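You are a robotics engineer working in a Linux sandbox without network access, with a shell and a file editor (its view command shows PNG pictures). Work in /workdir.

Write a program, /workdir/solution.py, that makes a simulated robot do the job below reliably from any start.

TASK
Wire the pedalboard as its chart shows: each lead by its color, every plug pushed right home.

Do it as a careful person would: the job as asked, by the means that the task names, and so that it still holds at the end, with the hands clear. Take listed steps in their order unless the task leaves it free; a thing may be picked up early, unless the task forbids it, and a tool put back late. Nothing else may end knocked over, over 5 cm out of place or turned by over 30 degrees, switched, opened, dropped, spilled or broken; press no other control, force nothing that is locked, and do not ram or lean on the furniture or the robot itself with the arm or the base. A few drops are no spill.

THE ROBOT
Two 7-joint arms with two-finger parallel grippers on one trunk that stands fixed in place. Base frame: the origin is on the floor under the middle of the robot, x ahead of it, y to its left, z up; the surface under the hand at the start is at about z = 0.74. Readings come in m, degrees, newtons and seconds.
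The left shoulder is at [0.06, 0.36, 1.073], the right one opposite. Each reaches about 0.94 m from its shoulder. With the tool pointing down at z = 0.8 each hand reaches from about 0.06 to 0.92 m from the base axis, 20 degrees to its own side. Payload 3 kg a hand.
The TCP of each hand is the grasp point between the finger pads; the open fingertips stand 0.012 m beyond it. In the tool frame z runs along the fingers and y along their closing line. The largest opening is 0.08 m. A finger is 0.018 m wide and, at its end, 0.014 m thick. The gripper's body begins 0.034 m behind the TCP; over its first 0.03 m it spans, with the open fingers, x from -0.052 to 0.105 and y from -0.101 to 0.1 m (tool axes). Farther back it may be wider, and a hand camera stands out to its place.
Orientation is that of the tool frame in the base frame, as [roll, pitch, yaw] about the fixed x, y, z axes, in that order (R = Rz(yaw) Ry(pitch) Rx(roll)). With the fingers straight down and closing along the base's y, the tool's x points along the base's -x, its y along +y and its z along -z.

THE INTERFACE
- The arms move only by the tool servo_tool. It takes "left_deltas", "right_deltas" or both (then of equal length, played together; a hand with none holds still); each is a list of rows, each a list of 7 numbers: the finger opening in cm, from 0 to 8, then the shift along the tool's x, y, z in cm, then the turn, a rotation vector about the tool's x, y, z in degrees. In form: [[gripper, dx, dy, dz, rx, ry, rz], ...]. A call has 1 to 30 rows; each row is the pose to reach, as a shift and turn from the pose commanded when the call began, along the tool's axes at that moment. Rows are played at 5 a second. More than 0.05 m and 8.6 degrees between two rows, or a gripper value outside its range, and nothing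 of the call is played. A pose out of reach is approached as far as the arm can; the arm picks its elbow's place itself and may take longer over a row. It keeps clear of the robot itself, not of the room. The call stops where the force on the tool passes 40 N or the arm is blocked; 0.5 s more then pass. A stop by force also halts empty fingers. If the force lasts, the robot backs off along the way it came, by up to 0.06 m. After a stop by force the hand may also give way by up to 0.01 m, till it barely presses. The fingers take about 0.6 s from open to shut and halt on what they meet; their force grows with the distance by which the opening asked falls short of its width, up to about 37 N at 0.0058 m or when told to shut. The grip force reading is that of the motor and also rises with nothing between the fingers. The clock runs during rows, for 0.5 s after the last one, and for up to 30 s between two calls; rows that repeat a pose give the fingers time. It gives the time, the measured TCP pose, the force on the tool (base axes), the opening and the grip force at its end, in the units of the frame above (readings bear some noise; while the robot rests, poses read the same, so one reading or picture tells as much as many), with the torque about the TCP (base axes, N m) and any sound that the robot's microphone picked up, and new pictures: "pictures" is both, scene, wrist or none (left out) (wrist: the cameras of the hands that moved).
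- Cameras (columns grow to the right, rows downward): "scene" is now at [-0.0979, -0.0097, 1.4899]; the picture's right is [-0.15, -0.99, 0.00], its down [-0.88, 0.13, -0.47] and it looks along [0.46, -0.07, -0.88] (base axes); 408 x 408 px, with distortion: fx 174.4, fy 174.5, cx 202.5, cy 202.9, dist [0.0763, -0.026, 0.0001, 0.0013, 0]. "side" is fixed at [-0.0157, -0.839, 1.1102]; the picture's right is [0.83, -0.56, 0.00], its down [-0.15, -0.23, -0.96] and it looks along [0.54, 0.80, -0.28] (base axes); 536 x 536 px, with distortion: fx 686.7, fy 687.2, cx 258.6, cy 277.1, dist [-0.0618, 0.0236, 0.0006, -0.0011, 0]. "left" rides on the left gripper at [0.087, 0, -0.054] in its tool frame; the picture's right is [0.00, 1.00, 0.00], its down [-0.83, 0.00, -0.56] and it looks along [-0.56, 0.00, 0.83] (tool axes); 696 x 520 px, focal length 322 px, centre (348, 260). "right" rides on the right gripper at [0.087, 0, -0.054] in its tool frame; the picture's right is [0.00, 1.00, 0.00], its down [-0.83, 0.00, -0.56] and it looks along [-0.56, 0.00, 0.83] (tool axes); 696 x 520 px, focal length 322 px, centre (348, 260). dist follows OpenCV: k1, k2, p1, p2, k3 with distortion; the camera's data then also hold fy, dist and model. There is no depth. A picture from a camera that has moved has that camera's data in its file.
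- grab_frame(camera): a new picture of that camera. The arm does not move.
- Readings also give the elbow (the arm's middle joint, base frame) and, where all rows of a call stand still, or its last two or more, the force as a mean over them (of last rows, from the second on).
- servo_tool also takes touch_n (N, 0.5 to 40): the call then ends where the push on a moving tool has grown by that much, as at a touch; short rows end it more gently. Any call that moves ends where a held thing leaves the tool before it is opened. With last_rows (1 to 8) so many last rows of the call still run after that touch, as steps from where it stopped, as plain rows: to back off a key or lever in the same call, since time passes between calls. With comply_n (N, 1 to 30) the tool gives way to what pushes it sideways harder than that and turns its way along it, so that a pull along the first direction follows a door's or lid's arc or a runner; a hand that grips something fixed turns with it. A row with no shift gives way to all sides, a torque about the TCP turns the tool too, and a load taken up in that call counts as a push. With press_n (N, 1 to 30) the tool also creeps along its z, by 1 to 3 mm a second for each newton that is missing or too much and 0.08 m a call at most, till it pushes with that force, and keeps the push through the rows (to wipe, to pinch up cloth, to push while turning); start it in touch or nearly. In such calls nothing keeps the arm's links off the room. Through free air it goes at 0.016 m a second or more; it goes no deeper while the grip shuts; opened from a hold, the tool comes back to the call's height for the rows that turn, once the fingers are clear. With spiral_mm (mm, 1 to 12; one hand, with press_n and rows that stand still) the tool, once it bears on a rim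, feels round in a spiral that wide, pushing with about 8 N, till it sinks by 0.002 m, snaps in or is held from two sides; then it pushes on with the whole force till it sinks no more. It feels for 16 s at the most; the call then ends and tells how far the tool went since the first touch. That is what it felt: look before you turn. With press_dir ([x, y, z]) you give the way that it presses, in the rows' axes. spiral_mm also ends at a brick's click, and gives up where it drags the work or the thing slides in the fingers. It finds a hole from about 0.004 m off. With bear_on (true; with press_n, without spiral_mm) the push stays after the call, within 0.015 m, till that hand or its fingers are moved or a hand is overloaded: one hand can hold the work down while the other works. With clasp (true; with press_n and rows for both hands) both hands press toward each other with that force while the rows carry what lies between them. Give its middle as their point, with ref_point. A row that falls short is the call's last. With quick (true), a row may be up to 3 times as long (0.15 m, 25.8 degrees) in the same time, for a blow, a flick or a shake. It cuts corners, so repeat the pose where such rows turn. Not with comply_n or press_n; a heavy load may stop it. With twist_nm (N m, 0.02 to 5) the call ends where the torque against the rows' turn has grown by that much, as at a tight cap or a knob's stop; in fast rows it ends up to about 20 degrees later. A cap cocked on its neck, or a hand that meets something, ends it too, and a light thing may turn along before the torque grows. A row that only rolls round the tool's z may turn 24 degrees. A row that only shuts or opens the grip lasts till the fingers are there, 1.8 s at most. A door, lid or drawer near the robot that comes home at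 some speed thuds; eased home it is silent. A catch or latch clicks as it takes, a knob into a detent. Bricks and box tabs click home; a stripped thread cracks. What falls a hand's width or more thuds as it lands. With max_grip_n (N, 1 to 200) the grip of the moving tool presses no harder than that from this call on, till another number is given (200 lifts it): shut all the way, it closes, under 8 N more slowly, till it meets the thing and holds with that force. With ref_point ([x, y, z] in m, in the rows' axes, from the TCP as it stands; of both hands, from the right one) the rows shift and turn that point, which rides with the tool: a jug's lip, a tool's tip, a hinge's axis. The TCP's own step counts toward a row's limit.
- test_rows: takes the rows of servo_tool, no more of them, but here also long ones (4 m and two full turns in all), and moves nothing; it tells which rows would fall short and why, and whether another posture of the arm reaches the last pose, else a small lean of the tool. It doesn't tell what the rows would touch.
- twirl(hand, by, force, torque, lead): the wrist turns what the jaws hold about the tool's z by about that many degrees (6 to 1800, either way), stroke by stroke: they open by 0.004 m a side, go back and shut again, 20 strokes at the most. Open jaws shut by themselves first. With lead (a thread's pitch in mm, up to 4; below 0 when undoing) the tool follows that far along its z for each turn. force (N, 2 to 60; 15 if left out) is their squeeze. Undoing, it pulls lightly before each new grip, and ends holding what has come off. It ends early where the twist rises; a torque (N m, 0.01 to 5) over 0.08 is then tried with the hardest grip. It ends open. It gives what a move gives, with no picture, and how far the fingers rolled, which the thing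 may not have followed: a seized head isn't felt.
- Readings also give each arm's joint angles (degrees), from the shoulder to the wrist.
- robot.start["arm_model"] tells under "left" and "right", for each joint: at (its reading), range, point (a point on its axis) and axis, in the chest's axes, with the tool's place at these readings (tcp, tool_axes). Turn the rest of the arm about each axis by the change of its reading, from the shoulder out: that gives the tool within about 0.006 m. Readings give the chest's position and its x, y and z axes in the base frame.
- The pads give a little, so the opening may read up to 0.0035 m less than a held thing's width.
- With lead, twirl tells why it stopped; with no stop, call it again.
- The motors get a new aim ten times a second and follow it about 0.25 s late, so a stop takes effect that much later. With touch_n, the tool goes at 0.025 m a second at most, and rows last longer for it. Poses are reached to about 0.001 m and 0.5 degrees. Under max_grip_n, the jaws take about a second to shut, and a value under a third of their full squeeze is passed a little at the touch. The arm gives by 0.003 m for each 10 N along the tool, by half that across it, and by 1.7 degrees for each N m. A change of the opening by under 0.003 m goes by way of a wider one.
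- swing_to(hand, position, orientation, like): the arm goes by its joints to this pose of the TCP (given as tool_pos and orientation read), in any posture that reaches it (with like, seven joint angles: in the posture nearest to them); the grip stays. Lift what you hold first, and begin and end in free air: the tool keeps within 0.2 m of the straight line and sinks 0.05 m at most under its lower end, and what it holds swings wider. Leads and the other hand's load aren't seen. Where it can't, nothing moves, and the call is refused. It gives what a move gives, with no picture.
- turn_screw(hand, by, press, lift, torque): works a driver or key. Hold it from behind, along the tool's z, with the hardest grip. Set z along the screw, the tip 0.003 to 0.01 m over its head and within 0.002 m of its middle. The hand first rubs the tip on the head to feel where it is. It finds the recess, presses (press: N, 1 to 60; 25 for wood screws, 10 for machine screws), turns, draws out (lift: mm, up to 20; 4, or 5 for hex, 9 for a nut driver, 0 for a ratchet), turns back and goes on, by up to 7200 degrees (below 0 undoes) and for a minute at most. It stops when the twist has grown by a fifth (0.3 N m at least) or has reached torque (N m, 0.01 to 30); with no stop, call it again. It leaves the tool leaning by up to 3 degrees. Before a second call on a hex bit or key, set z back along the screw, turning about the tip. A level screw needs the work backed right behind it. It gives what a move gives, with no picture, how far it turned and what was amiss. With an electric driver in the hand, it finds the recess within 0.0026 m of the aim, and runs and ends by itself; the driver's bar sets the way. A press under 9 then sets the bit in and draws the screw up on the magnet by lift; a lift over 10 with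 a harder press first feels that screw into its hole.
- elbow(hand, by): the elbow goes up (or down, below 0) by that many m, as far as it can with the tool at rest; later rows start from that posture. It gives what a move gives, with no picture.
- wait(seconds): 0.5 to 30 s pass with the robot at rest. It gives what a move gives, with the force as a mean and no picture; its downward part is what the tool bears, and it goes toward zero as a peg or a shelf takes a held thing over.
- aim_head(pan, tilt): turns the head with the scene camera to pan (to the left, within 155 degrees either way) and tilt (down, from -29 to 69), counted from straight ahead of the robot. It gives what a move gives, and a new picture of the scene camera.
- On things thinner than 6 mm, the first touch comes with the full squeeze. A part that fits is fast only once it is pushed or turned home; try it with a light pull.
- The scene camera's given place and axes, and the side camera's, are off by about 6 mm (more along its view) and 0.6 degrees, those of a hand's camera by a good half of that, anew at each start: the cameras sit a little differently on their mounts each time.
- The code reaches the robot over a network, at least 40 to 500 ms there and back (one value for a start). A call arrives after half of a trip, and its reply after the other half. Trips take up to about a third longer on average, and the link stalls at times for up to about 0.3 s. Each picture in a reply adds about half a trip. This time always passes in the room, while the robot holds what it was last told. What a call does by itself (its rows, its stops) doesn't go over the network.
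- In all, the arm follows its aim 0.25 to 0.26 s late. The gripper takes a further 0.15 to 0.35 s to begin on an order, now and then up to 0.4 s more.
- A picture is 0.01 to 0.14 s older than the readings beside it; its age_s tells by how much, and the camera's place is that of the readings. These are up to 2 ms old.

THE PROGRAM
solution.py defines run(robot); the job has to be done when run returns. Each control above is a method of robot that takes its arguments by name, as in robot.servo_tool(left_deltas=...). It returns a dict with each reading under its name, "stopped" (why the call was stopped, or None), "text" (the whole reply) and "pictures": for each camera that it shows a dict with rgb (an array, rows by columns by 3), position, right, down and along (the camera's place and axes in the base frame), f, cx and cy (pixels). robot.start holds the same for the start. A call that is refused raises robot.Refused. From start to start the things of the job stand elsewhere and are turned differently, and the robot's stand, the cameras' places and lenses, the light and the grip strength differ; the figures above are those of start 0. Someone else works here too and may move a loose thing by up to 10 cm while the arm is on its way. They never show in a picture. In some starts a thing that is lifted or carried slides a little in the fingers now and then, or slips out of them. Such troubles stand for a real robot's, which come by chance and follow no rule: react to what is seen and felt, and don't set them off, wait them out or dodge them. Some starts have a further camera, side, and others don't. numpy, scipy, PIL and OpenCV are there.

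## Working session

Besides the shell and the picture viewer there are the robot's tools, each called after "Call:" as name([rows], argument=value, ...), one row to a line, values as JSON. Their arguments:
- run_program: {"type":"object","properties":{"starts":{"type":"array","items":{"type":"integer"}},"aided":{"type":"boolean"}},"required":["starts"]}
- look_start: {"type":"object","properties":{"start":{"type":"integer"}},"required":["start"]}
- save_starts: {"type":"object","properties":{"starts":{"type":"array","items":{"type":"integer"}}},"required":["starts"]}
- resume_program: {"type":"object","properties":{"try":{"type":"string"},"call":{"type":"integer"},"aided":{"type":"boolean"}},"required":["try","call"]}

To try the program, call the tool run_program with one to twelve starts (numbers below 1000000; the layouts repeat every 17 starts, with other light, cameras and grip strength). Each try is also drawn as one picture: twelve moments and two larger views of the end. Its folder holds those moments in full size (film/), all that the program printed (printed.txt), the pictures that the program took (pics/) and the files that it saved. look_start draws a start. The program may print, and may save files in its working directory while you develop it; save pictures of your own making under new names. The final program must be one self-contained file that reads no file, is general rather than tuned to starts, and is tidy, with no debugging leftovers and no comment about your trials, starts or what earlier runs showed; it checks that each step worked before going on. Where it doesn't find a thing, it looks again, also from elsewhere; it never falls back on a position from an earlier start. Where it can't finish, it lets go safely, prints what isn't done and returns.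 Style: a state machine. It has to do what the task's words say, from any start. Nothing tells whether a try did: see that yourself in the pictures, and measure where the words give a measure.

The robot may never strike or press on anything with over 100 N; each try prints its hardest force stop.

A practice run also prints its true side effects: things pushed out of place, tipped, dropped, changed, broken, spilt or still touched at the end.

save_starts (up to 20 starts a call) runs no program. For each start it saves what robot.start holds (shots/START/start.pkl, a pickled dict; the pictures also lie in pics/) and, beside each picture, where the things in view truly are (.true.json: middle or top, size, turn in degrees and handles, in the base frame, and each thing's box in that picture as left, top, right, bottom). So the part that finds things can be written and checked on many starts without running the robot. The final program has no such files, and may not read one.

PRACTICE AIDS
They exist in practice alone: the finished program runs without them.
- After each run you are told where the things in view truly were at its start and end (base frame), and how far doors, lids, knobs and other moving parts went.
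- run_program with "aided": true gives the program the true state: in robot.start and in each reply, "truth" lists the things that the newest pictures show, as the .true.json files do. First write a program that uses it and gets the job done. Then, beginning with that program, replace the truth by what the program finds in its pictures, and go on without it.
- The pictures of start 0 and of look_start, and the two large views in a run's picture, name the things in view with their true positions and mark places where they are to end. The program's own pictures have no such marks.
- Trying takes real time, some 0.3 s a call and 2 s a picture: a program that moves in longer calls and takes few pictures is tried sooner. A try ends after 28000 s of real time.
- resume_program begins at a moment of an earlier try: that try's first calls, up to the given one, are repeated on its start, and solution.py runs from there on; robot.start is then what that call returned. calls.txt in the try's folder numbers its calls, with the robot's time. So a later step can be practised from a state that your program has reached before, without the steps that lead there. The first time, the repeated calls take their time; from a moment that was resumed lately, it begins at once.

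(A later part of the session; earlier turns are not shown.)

View /workdir/view/a.png

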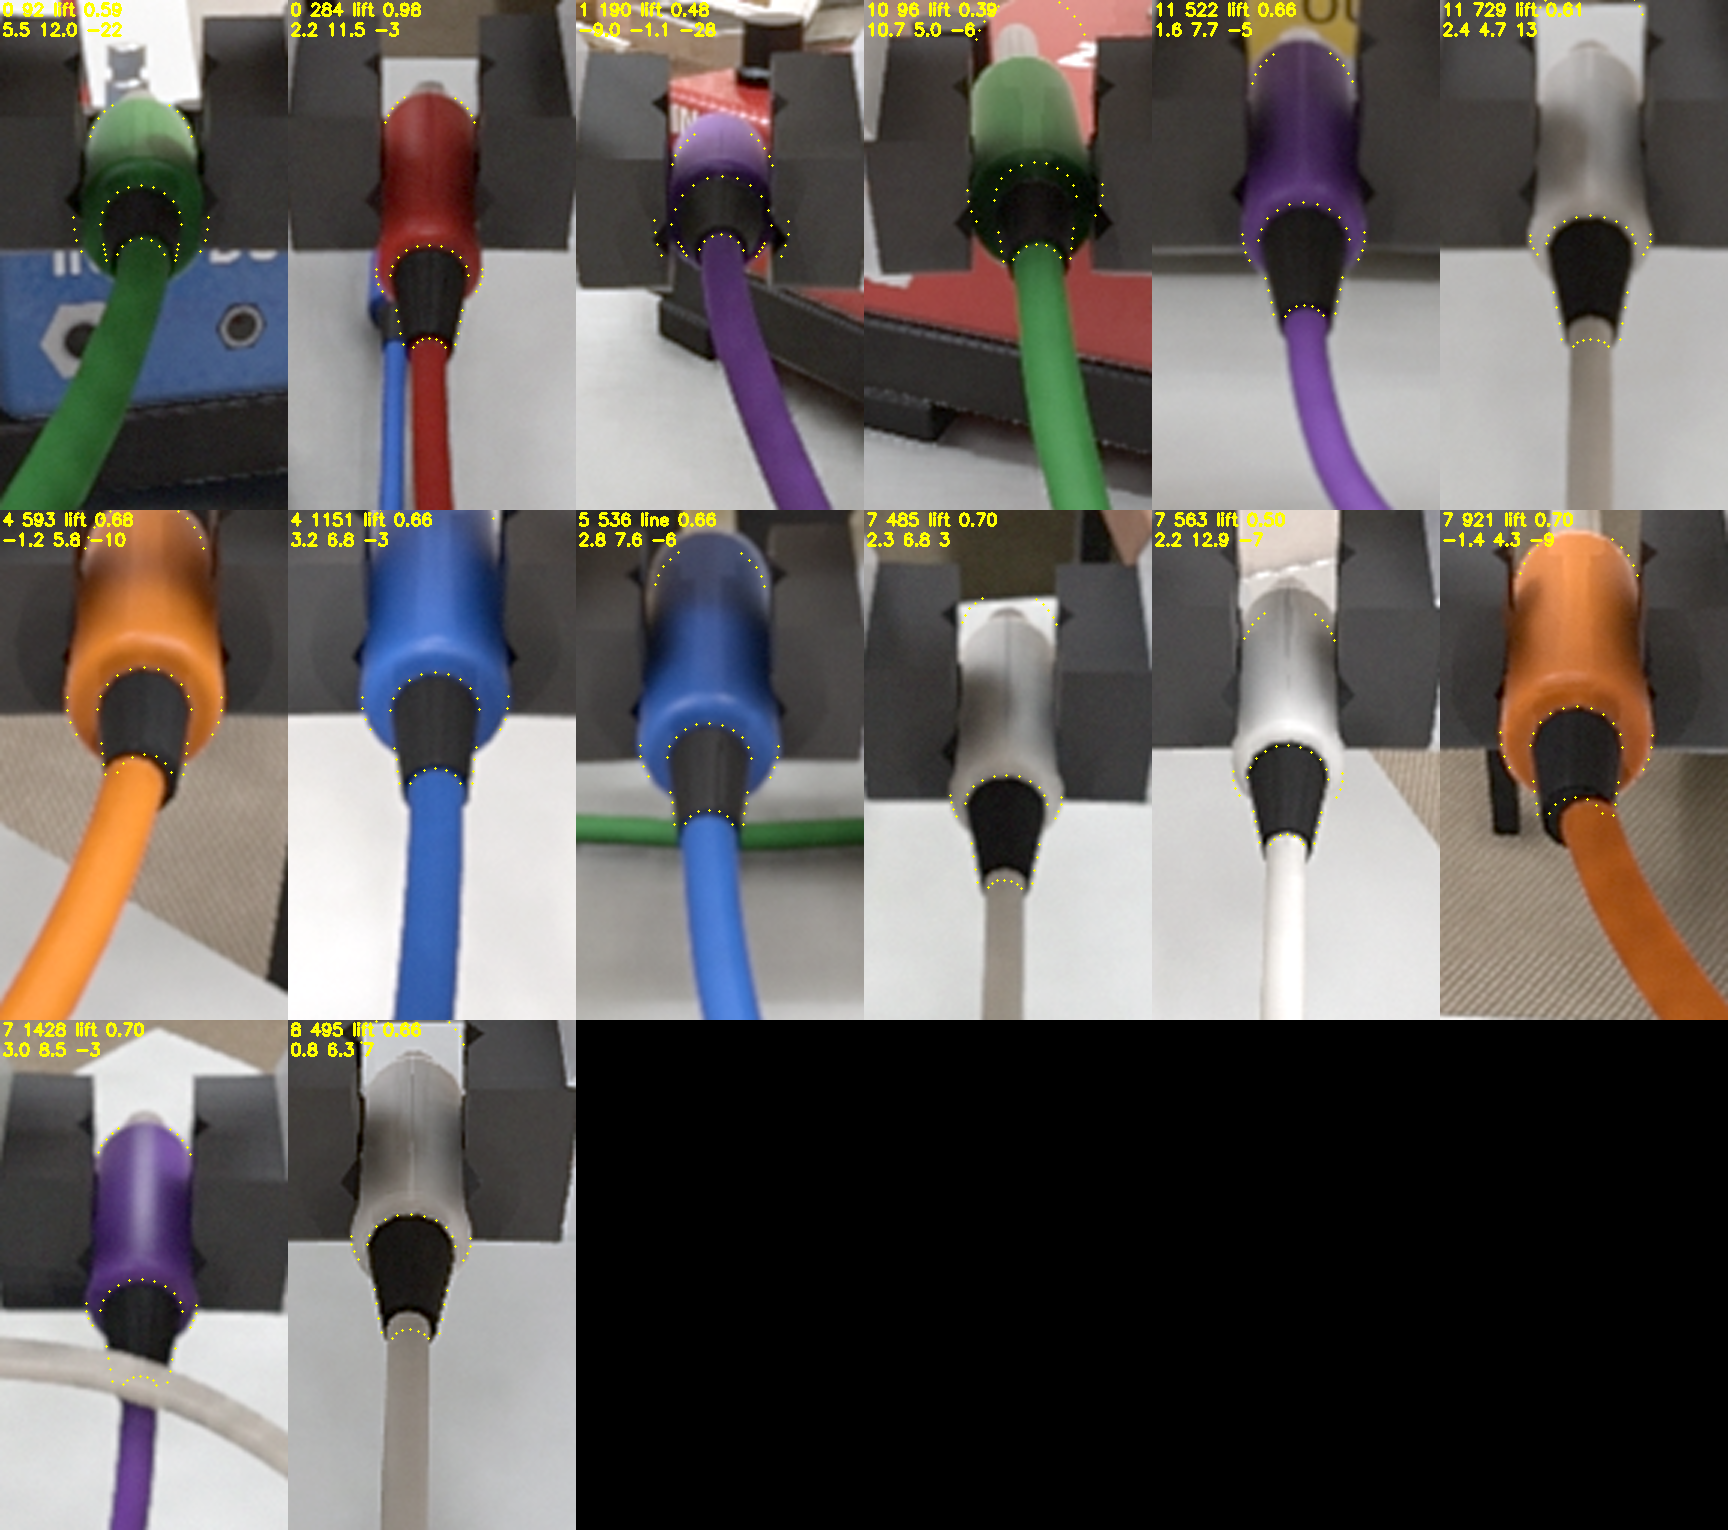

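```bash
cd /workdir && ls -la . src tools && wc -l src/*.py && cat build.sh
```

```text
.:
total 144
drwxr-xr-x 10 agent agent  4096 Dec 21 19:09 .
drwxr-xr-x 22 root  root   4096 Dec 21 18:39 ..
drwxr-xr-x  2 agent agent  4096 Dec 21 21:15 __pycache__
-rwxr-xr-x  1 agent agent   331 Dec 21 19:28 build.sh
drwxr-xr-x  2 agent agent  4096 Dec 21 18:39 pics
drwxr-xr-x 49 agent agent  4096 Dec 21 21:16 runs
drwxr-xr-x 19 agent agent  4096 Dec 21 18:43 shots
-rw-r--r--  1 agent agent 97566 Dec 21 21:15 solution.py
drwxr-xr-x  2 agent agent  4096 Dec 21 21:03 src
drwxr-xr-x  3 agent agent  4096 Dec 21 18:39 start0
drwxr-xr-x  2 agent agent  4096 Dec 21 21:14 tools
drwxr-xr-x  2 agent agent  4096 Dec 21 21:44 view

src:
total 132
drwxr-xr-x  2 agent agent  4096 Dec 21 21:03 .
drwxr-xr-x 10 agent agent  4096 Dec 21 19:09 ..
-rw-r--r--  1 agent agent  8278 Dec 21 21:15 a_head.py
-rw-r--r--  1 agent agent  5821 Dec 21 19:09 b_board.py
-rw-r--r--  1 agent agent  2453 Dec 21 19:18 c_chart.py
-rw-r--r--  1 agent agent 11380 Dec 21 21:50 d_plugs.py
-rw-r--r--  1 agent agent  4981 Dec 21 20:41 e_held.py
-rw-r--r--  1 agent agent  7285 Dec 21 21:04 f_table.py
-rw-r--r--  1 agent agent  9431 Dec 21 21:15 m_arms.py
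-rw-r--r--  1 agent agent  8745 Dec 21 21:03 n_grasps.py
-rw-r--r--  1 agent agent  4876 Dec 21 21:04 o_ways.py
-rw-r--r--  1 agent agent  8918 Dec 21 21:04 p_plan.py
-rw-r--r--  1 agent agent 22922 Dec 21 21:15 q_job.py
-rw-r--r--  1 agent agent  3014 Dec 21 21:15 z_tail.py

tools:
total 56
drwxr-xr-x  2 agent agent 4096 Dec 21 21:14 .
drwxr-xr-x 10 agent agent 4096 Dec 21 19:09 ..
-rw-r--r--  1 agent agent 2265 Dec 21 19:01 base.py
-rw-r--r--  1 agent agent 2158 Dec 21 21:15 brief.py
-rw-r--r--  1 agent agent 3203 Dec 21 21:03 dev.py
-rw-r--r--  1 agent agent  747 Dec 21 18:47 geo.py
-rw-r--r--  1 agent agent 1299 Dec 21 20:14 maps.py
-rw-r--r--  1 agent agent  724 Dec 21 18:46 mont.py
-rw-r--r--  1 agent agent  686 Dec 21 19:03 ortho.py
-rw-r--r--  1 agent agent 2488 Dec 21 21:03 plan.py
-rw-r--r--  1 agent agent 1159 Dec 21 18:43 sheet.py
-rw-r--r--  1 agent agent 1590 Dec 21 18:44 sheet2.py
-rw-r--r--  1 agent agent  917 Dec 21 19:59 show.py
-rw-r--r--  1 agent agent  718 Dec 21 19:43 state.py
  210 src/a_head.py
  122 src/b_board.py
   42 src/c_chart.py
  209 src/d_plugs.py
   92 src/e_held.py
  119 src/f_table.py
  205 src/m_arms.py
  159 src/n_grasps.py
   89 src/o_ways.py
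  161 src/p_plan.py
  435 src/q_job.py
   53 src/z_tail.py
 1896 total
#!/bin/bash
# build.sh [extra.py] : dev build with logging tail;  build.sh final : clean build (drops lines marked #DEV)
cd /workdir
if [ "$1" = final ]; then cat src/[a-y]_*.py | grep -v '#DEV$' > solution.py; else cat src/[a-y]_*.py src/z_tail.py $1 > solution.py; fi
python3 -m py_compile solution.py && wc -l solution.py; date
```

```bash
cd /workdir && cat src/q_job.py
```

```text
# ---------------------------------------------------------------- the job

MOST_SURVEYS = 48
NOTHING_HELD = 0.0005
LINE_UP_GAP = 0.03
AIM_HIGH = 0.0007
INSIDE = 0.0032
STANDS_OUT = 0.0023

# Poses over the board: x, y (for the left hand), z, yaw and tilt.
CALIBRATION_VIEWS = ((-0.07, 0.12, 0.14, 0, 24), (-0.06, 0.10, 0.06, -40, 6), (-0.06, 0.06, 0.06, 40, 6),
                     (-0.04, 0.10, 0.06, 0, -14), (-0.06, 0.10, 0.045, 0, 4))
CHART_VIEWS = ((-0.02, 0.0, 0.33, 0, 28), (0.02, 0.03, 0.27, 0, 38), (-0.02, 0.06, 0.22, 0, 44))
LOOKOUTS = ((-0.085, 0.18, 0.2, 0, -22), (-0.06, 0.14, 0.26, 0, -12), (-0.13, 0.25, 0.16, 0, -26))


class Job:
    """The state machine. Each state is a method that returns the next one, or None at the end."""

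    def __init__(self, robot):
        self.arms = Arms(robot)
        self.board = None
        self.jack_z = {}
        self.wiring = {}
        self.plugged = {}
        self.doubts = collections.Counter()
        self.planner = None
        self.errand = None
        self.failures = []
        self.idle = 0
        self.visits = collections.Counter()

    def run(self):
        state = self.find_board
        while state:
            self.visits[state.__name__] += 1
            dev("== %s t=%.0f" % (state.__name__, self.arms.reading["time"]))  #DEV
            state = state()

    # ------------------------------------------------------------ getting about

    def over_board(self, hand, x, y, z, yaw, tilt):
        return Pose(self.board.to_base([x, y * SIDE[hand], z]), self.board.yaw + yaw * SIDE[hand], tilt)

    def travel(self, hand, goal):
        """Rises straight up, if need be, and goes through free air to the goal."""
        aim = self.arms.aim[hand]
        if np.abs(aim.values - goal.values).max() < 0.004:
            return True
        if aim.position[2] < TRAVEL_Z - 0.005:
            self.arms.move(hand, aim.at_height(TRAVEL_Z), touch_n=10.0)
        return self.arms.swing(hand, goal)

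    def park(self, hand):
        return self.travel(hand, Pose(np.array([0.40, 0.70 * SIDE[hand], 1.04]), 0.0))

    def look_with_both(self, goals):
        """Takes the hands to their goals, the one first that is farther on the other's side, and gives their views."""
        arms = self.arms
        for hand in sorted(HANDS, key=lambda hand: arms.aim[hand].position[1] * SIDE[hand]):
            self.travel(hand, goals[hand])
        arms.opening = {hand: 0.08 for hand in HANDS}
        arms.move_both({hand: [arms.aim[hand]] for hand in HANDS}, look=True)
        return [arms.view(hand) for hand in HANDS]

    def shades(self, view):
        return Shades(view, self.board, dict(self.plugged))

    # ------------------------------------------------------------ the board and its chart

    def find_board(self):
        attempt = self.visits["find_board"] - 1
        if attempt >= 6:
            return self.finish
        x, z = ((0.45, 1.04), (0.38, 1.1), (0.52, 1.0))[attempt % 3]
        views = self.look_with_both({hand: Pose(np.array([x, 0.02 + 0.19 * SIDE[hand], z]), 0.0, 8.0) for hand in HANDS})
        for view in views if not self.wiring else ():
            set_white(view)
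        rough = locate_pedals(views)
        if rough is None:
            return self.find_board
        self.board, score = max((match_row(view, rough) for view in views), key=lambda match: match[1])
        dev("   row %.1f" % score)  #DEV
        return self.survey if self.wiring else self.calibrate

    def calibrate(self):
        """Finds how each hand's camera sits on its mount, and the board's exact pose, from the empty jacks."""
        arms = self.arms
        for hand in HANDS:
            self.park(OTHER[hand])
            views = []
            for place in CALIBRATION_VIEWS:
                arms.move(hand, self.over_board(hand, *place), look=True)
                views.append(arms.view(hand))
            for reach in (0.012, 0.003):
                sightings = [(view, spot_jacks(view, self.board, reach)) for view in views]
                if sum(len(found) for _, found in sightings) < 12:
                    return self.find_board
                self.board, miss = adjust(sightings, self.board, arms.cameras[hand])
            dev(hand, "%.2f" % miss, sum(len(found) for _, found in sightings), self.board.origin * 1000, self.board.yaw, arms.cameras[hand].error[:3] * 1000)  #DEV
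            if miss > 0.8:
                return self.find_board
            self.jack_z[hand] = self.board.origin[2]
        return self.study_chart

    def study_chart(self):
        for hand, place in itertools.product(HANDS[::-1], CHART_VIEWS):
            self.park(OTHER[hand])
            self.travel(hand, self.over_board(hand, *place))
            self.arms.move(hand, look=True)
            self.wiring = read_chart(self.arms.view(hand)) or {}
            if self.wiring:
                return self.survey
        return self.finish

    def follow_board(self, views, reach):
        """Corrects the board's pose by the empty jacks in these views. False if none shows."""
        sightings = [(view, spot_jacks(view, self.board, reach, self.plugged)) for view in views]
        if not any(found for _, found in sightings):
            return False
        board, miss = adjust(sightings, self.board)
        dev("   jacks", [[i for i, _ in found] for _, found in sightings], "%.2f" % miss, (board.origin - self.board.origin) * 1000, "%.2f" % (board.yaw - self.board.yaw))  #DEV
        if miss < 1.5:
            self.board = Board(*board.origin[:2], self.board.origin[2], board.yaw)
        return miss < 1.5

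    # ------------------------------------------------------------ choosing the next errand

    def survey(self):
        """Looks the table over from both sides and checks what is plugged in."""
        if self.visits["survey"] > MOST_SURVEYS or self.idle > 2 * len(LOOKOUTS):
            return self.finish
        views = self.look_with_both({hand: self.over_board(hand, *LOOKOUTS[self.idle % len(LOOKOUTS)]) for hand in HANDS})
        if not self.follow_board(views, 0.008) and not self.idle:
            self.idle += len(LOOKOUTS)
            return self.find_board
        for view in views:
            for jack, _ in spot_jacks(view, self.board, 0.0025):
                self.plugged.pop(jack, None)
        pictures = [self.shades(view) for view in views]
        self.errand = self.loose_seat(pictures)
        if not self.errand and len(self.plugged) == 2 * len(self.wiring):
            return self.finish
        if not self.errand:
            self.planner = Planner(Table(pictures), self.wiring, self.arms.chains, self.failures)
            self.errand = self.planner.next_errand()
        self.idle = 0 if self.errand else self.idle + 1
        return self.approach if self.errand else self.survey

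    def loose_seat(self, pictures):
        """An errand to press home a plug that stands out of its jack or was not heard to snap in."""
        outs = {jack: stands_out(pictures, jack) for jack in self.plugged}
        dev("   seats", {jack: None if out is None else round(1000 * out, 1) for jack, out in outs.items()})  #DEV
        for jack, out in outs.items():
            if self.doubts[jack] == 1 or (out or 0.0) > STANDS_OUT:
                board, shape = self.board, JACKS[jack][2]
                plug = Plug(self.plugged[jack], board.to_base([SINKS_IN - shape.body / 2 - (out or 0.0), JACK_Y[jack], 0.0]), board.yaw)
                point = plug.along(-0.003)
                grasp = Grasp("seated", plug, point, grasp_pose(board, point, board.yaw, TILTS[0]), 2 * shape.radius + 0.005, 0.003)
                return Errand(min(HANDS, key=lambda hand: self.arms.chains[hand].strain([grasp.pose])), grasp, jack, True)
        return None

    def failed(self):
        self.failures.append(self.errand.grasp)
        return self.withdraw

    # ------------------------------------------------------------ picking a plug up

    def approach(self):
        hand, grasp = self.errand.hand, self.errand.grasp
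        dev("  >>", hand, grasp.plug.colour, self.errand.jack, self.errand.direct, plug_text(self.board, grasp.plug), grasp_text(grasp))  #DEV
        self.board = Board(*self.board.origin[:2], self.jack_z[hand], self.board.yaw)
        if not (self.park(OTHER[hand]) and self.travel(hand, top_view(grasp))):
            return self.failed
        return {"body": self.measure_plug, "seated": self.take}.get(grasp.kind, self.measure_cable)

    def hover(self, pose, **options):
        aim = self.arms.aim[self.errand.hand]
        return self.arms.move(self.errand.hand, pose.at_height(max(aim.position[2], HOVER_Z)), pose.at_height(HOVER_Z), **options)

    def measure_plug(self):
        """Finds the plug's pose from two close views, and the grasp that suits it."""
        arms, errand, planner = self.arms, self.errand, self.planner
        hand, plug = errand.hand, errand.plug
        arms.move(hand, look=True)
        top = self.shades(arms.view(hand))
        seen = {colour: top.plugs(colour) if known else [] for colour, known in planner.table.plugs.items()}
        near = [found for found in seen[plug.colour] if found.same_as(plug)]
        if not near:
            return self.failed
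        found = max(near, key=lambda found: found.score)
        if not self.hover(errand.grasp.pose.shifted(found.centre - plug.centre), look=True):
            return self.failed
        close = self.shades(arms.view(hand))
        rough = [replace(found, centre=found.centre + UP * z, yaw=plug.yaw + wrap(found.yaw - plug.yaw)) for z in np.arange(0.0, 0.04, 0.003)]
        plug = max(rough, key=lambda trial: close.plug_scores(trial.colour, trial.centre[None], trial.axis[None])[0])
        plug = triangulate(plug, [top, close], np.array([0.003, 0.003, 0.003, 6.0, 8.0]))
        table = Table([top, close])
        table.plugs = {colour: merge_plugs([found for found in seen[colour] if found.score > 0.7] + known)
                       for colour, known in planner.table.plugs.items()}
        options = [grasp for grasp in planner.ranked(Grasps(plug, table).of_body())
                   if grasp.cost < errand.grasp.cost + 2.5 + 2.0 * planner.setbacks(plug.colour)
                   and abs(grasp.pose.yaw - errand.grasp.pose.yaw) < 45]
        grasp = next((grasp for grasp in options if arms.chains[hand].strain([grasp.pose]) < 1.1), None)
        dev("   fit", plug_text(self.board, plug), grasp and grasp_text(grasp))  #DEV
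        if plug.score < 0.5 or not grasp:
            return self.failed
        errand.grasp = grasp
        return self.take

    def measure_cable(self):
        """Checks from above that the cable still lies where it is to be taken."""
        errand, grasp = self.errand, self.errand.grasp
        self.arms.move(errand.hand, look=True)
        table = Table([self.shades(self.arms.view(errand.hand))])
        shifts = grid(*[np.arange(-0.006, 0.0061, 0.0005)] * 2, [0.0]).reshape(-1, 3)
        shares = table.at(cv2.GaussianBlur(table.lying[grasp.plug.colour], (0, 0), 1.5), grasp.point + shifts)
        best = (shares - 40 * np.linalg.norm(shifts, axis=1)).argmax()
        dev("   cable %.2f" % shares[best], shifts[best] * 1000)  #DEV
        if shares[best] < 0.3:
            return self.failed
        if grasp.kind == "cable":
            errand.grasp = replace(grasp, pose=grasp.pose.shifted(shifts[best]))
        return self.take

    def take(self):
        """Lowers the fingers round the lead and shuts them."""
        arms, errand = self.arms, self.errand
        hand, grasp, plug = errand.hand, errand.grasp, errand.plug
        arms.opening[hand] = grasp.opening
        if not (self.hover(grasp.pose) and arms.settle(hand, grasp.pose.shifted(0.022 * UP), 0.0007, step=0.01, touch_n=6.0)):
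            return self.failed
        arms.move(hand, arms.aim[hand].shifted(-0.022 * UP), step=0.003, rest=1, touch_n=4.0)
        dev("   down", bool(arms.reading["stopped"]), (arms.frame(hand)[0] - grasp.pose.position) * 1000, arms.force(hand))  #DEV
        if arms.pose(hand).position[2] - grasp.pose.position[2] > 0.0065:
            return self.failed
        if grasp.kind == "rake":
            return self.rake
        arms.move(hand, opening=0.0, rest=4)
        errand.origin = arms.pose(hand)
        depth = (grasp.point - errand.origin.position) @ errand.origin.axes[:, 2]
        errand.hold = np.array([grasp.behind + 0.005 * (grasp.skew / 60) ** 2, 0.0, depth, plug.pitch - errand.origin.tilt])
        dev("   shut %.1f" % (1000 * arms.width(hand)), errand.hold * [1000, 1000, 1000, 1], arms.force(hand))  #DEV
        if grasp.kind == "seated":
            return self.push_home if self.holds_body() else self.release
        if grasp.kind == "body" and NOTHING_HELD < arms.width(hand) < 0.0075:
            errand.hold[0] = plug.shape.body / 2 + plug.shape.cone
        elif not (self.holds_body() if grasp.kind == "body" else NOTHING_HELD < arms.width(hand) < 0.005):
            return self.put_back
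        return self.lift

    def holds_body(self):
        return abs(self.arms.width(self.errand.hand) - (2 * self.errand.plug.shape.radius - 0.0011)) < 0.0015

    def rake(self):
        """Draws a lead that lies too near the board away from it."""
        arms, hand = self.arms, self.errand.hand
        arms.move(hand, arms.aim[hand].shifted(-0.07 * self.board.axes[:, 0]), step=0.01, touch_n=8.0)
        arms.move(hand, arms.aim[hand].shifted(0.012 * self.board.axes[:, 0] + 0.004 * UP), step=0.01, touch_n=8.0)
        return self.failed if arms.reading["stopped"] else self.withdraw

    def held_plug(self, pose):
        """Where the plug in the fingers is when the tool has this pose."""
        centre, axis = (pose.axes @ vector for vector in hold_frame(self.errand.hold))
        return replace(self.errand.plug, centre=pose.position + centre, yaw=bearing(axis), pitch=np.degrees(np.arcsin(axis[2])))

    def lift(self):
        """Draws the pin out from under the board, if it is there, lifts the plug and looks at how it is held."""
        arms, errand = self.arms, self.errand
        hand = errand.hand
        x, y, _ = self.board.to_board(self.held_plug(arms.aim[hand]).tip)
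        overhang = 0.052 if any(abs(y - JACK_Y[jack]) < 0.016 for jack in self.plugged) else 0.016
        if self.holds_body() and x > -overhang:
            arms.move(hand, arms.aim[hand].shifted(0.001 * UP - (x + overhang) * self.board.axes[:, 0]), step=0.005, touch_n=6.0)
            errand.origin = arms.pose(hand)
        lifted = arms.move(hand, arms.aim[hand].at_height(CARRY_Z), step=0.01, touch_n=6.0, look=True)
        view = arms.view(hand)
        dev("   lifted", lifted, "%.1f over %.2f" % (1000 * arms.width(hand), over_pads(view, errand.plug.colour)), arms.force(hand))  #DEV
        if arms.width(hand) < NOTHING_HELD:
            return self.failed
        if not lifted or over_pads(view, errand.plug.colour) > 0.25:
            return self.put_back
        return self.carry if self.fit_to_insert(view) and errand.direct else self.lay_down

    def fit_to_insert(self, view):
        """Measures how the plug sits in the fingers. True if it can be pushed home like that."""
        errand = self.errand
        if not self.holds_body():
            return False
        hold, agreed = measure_hold(view, errand.plug.colour, errand.hold)
        dev("   hold", hold * [1000, 1000, 1000, 1], "%.2f" % agreed)  #DEV
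        if agreed < 0.5:
            return False
        errand.hold = hold
        home = self.before_jack(-errand.plug.shape.pin)
        return (hold[0] < errand.plug.shape.body / 2 and hold[2] < 0.0115 and -30.0 < hold[3] < 6.0
                and clearance(self.board, set(self.plugged) - {errand.jack}, home, self.arms.width(errand.hand)) > 0.0008)

    # ------------------------------------------------------------ putting it down again

    def convey(self, goal, to_jack=False):
        """Carries the plug to above the goal. False if it snags or slips out."""
        arms, hand = self.arms, self.errand.hand
        start = arms.aim[hand].at_height(CARRY_Z)
        way = self.planner.way(self.errand, start, goal.at_height(CARRY_Z), to_jack)
        arrived = arms.move(hand, start, *way, step=0.02, swing=7.0, touch_n=8.0)
        dev("   conveyed", arrived, "%.1f" % (1000 * arms.width(hand)), arms.force(hand))  #DEV
        return arrived and arms.width(hand) > NOTHING_HELD

    def lay_down(self):
        """Lays the plug on a spot from which it is easier to take."""
        place = self.planner.resting_place(self.errand, self.arms.aim[self.errand.hand])
        if place is None or not self.convey(place):
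            return self.put_back
        self.set_down(place)
        return self.withdraw

    def put_back(self):
        arms, errand = self.arms, self.errand
        if arms.width(errand.hand) > NOTHING_HELD and arms.aim[errand.hand].position[2] > errand.origin.position[2] + 0.003:
            arms.move(errand.hand, errand.origin.at_height(arms.aim[errand.hand].position[2]), step=0.02, swing=7.0, touch_n=8.0)
            self.set_down(arms.aim[errand.hand].at_height(errand.origin.position[2]))
        else:
            arms.move(errand.hand, opening=errand.grasp.opening, rest=3)
        return self.failed

    def set_down(self, place):
        arms, hand = self.arms, self.errand.hand
        arms.move(hand, place.shifted(0.001 * UP), step=0.005, touch_n=3.0)
        arms.move(hand, opening=arms.width(hand) + 0.012, rest=3)

    def withdraw(self):
        """Raises the empty hand, and sheds any cable that hangs on a finger."""
        arms, hand = self.arms, self.errand.hand
        for twist, aside in ((0.0, 0.0), (50.0, 0.0), (-50.0, 0.04), (-50.0, -0.08), (50.0, 0.04), (0.0, 0.0)):
            if arms.aim[hand].position[2] > TRAVEL_Z - 0.005 and arms.width(hand) > 0.07:
                break
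            risen = arms.move(hand, arms.aim[hand].at_height(TRAVEL_Z), step=0.01, touch_n=4.0, look=True)
            over = over_pads(arms.view(hand))
            dev("   risen", risen, "over %.2f" % over)  #DEV
            if risen and over < (0.25 if arms.width(hand) < 0.04 else 0.55):
                break
            slack = arms.aim[hand].shifted(-0.035 * UP if risen else -0.012 * UP)
            high = clearance(self.board, self.plugged, slack, 0.08) > 0.003
            arms.move(hand, slack, opening=0.08 if high else arms.opening[hand] + 0.003, step=0.01, touch_n=4.0, rest=3)
            arms.move(hand, replace(slack, yaw=slack.yaw + twist).shifted(aside * slack.axes[:, 1]), step=0.01, touch_n=4.0)
        return self.survey

    # ------------------------------------------------------------ plugging it in

    def before_jack(self, gap):
        """The tool's pose that has the pin in line with its jack, its tip this far before the pedal."""
        target = self.board.to_base([-gap, JACK_Y[self.errand.jack], AIM_HIGH])
        pose = Pose(target, self.board.yaw, -self.errand.hold[3])
        return pose.shifted(target - self.held_plug(pose).tip)

    def depth(self):
        return self.board.to_board(self.held_plug(self.arms.pose(self.errand.hand)).tip)[0]

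    def carry(self):
        return self.line_up if self.convey(self.before_jack(LINE_UP_GAP), True) else self.put_back

    def line_up(self):
        """Brings the pin before its jack and measures both once more."""
        arms, hand = self.arms, self.errand.hand
        arrived = arms.move(hand, self.before_jack(LINE_UP_GAP), step=0.01, touch_n=8.0, look=True)
        view = arms.view(hand)
        if arms.width(hand) < NOTHING_HELD:
            return self.failed
        self.follow_board([view], 0.004)
        return self.enter if arrived and self.errand.misses < 3 and self.fit_to_insert(view) else self.give_up_jack

    def give_up_jack(self):
        arms, errand = self.arms, self.errand
        self.failures.append(errand.grasp)
        arms.move(errand.hand, arms.aim[errand.hand].at_height(CARRY_Z), step=0.01, touch_n=8.0)
        return self.lay_down

    def push(self, depth, force, step):
        arms, hand = self.arms, self.errand.hand
        arms.move(hand, arms.aim[hand].shifted((depth - self.depth()) * self.board.axes[:, 0]), step=step, rest=2, touch_n=force)
        dev("   push", force, (self.board.to_board(self.held_plug(arms.pose(hand)).tip) - [0, JACK_Y[self.errand.jack], 0]) * 1000, arms.force(hand) @ self.board.axes, arms.heard, bool(arms.reading["stopped"]))  #DEV

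    def enter(self):
        """Puts the pin into the jack, feeling round for it if it meets the rim."""
        arms, errand = self.arms, self.errand
        hand, normal = errand.hand, self.board.axes[:, 0]
        if arms.settle(hand, self.before_jack(0.005), 0.0003, step=0.01, touch_n=6.0):
            self.push(max(0.006, errand.plug.shape.pin - 0.011), 8.0, 0.002)
            if arms.reading["stopped"] and self.depth() < 0.008 or self.depth() < INSIDE:
                arms.move(hand, rest=3, press_n=8.0, spiral_mm=5, press_dir=(arms.aim[hand].axes.T @ normal).tolist())
                arms.aim[hand] = arms.pose(hand)
                dev("   spiral %.1f" % (1000 * self.depth()), arms.force(hand) @ self.board.axes, arms.heard)  #DEV
            if self.depth() > INSIDE:
                return self.push_home
        errand.misses += 1
        arms.move(hand, arms.aim[hand].shifted(-(self.depth() + 0.012) * normal), step=0.005)
        return self.line_up

    def push_home(self):
        """Pushes till the plug snaps in, gently first."""
        arms, errand = self.arms, self.errand
        for beyond in (0.0045, 0.001, 0.001, 0.001):
            if "snap" in arms.heard or np.linalg.norm(arms.force(errand.hand)) > 27.0:
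                break
            self.push(max(errand.plug.shape.pin + SINKS_IN, self.depth() + 0.002) + beyond, 30.0, 0.0015)
        self.plugged[errand.jack] = errand.plug.colour
        self.doubts[errand.jack] = 0 if "snap" in arms.heard else self.doubts[errand.jack] + 1
        arms.relax(errand.hand)
        return self.release

    def release(self):
        self.arms.move(self.errand.hand, opening=2 * self.errand.plug.shape.radius + 0.004, rest=3)
        return self.withdraw

    # ------------------------------------------------------------ the end

    def finish(self):
        for hand in HANDS:
            self.park(hand)
        missing = ["%s plug into %s" % (colour, JACKS[jack][0])
                   for colour, jacks in self.wiring.items() for jack in jacks if jack not in self.plugged]
        if not self.wiring:
            print("Not done: nothing is wired, since the board or its chart could not be made out.")
        elif missing:
            print("Not done: " + ", ".join(missing) + ".")
        else:
            print("The pedalboard is wired as its chart shows.")
        return None


def run(robot):
    Job(robot).run()
```

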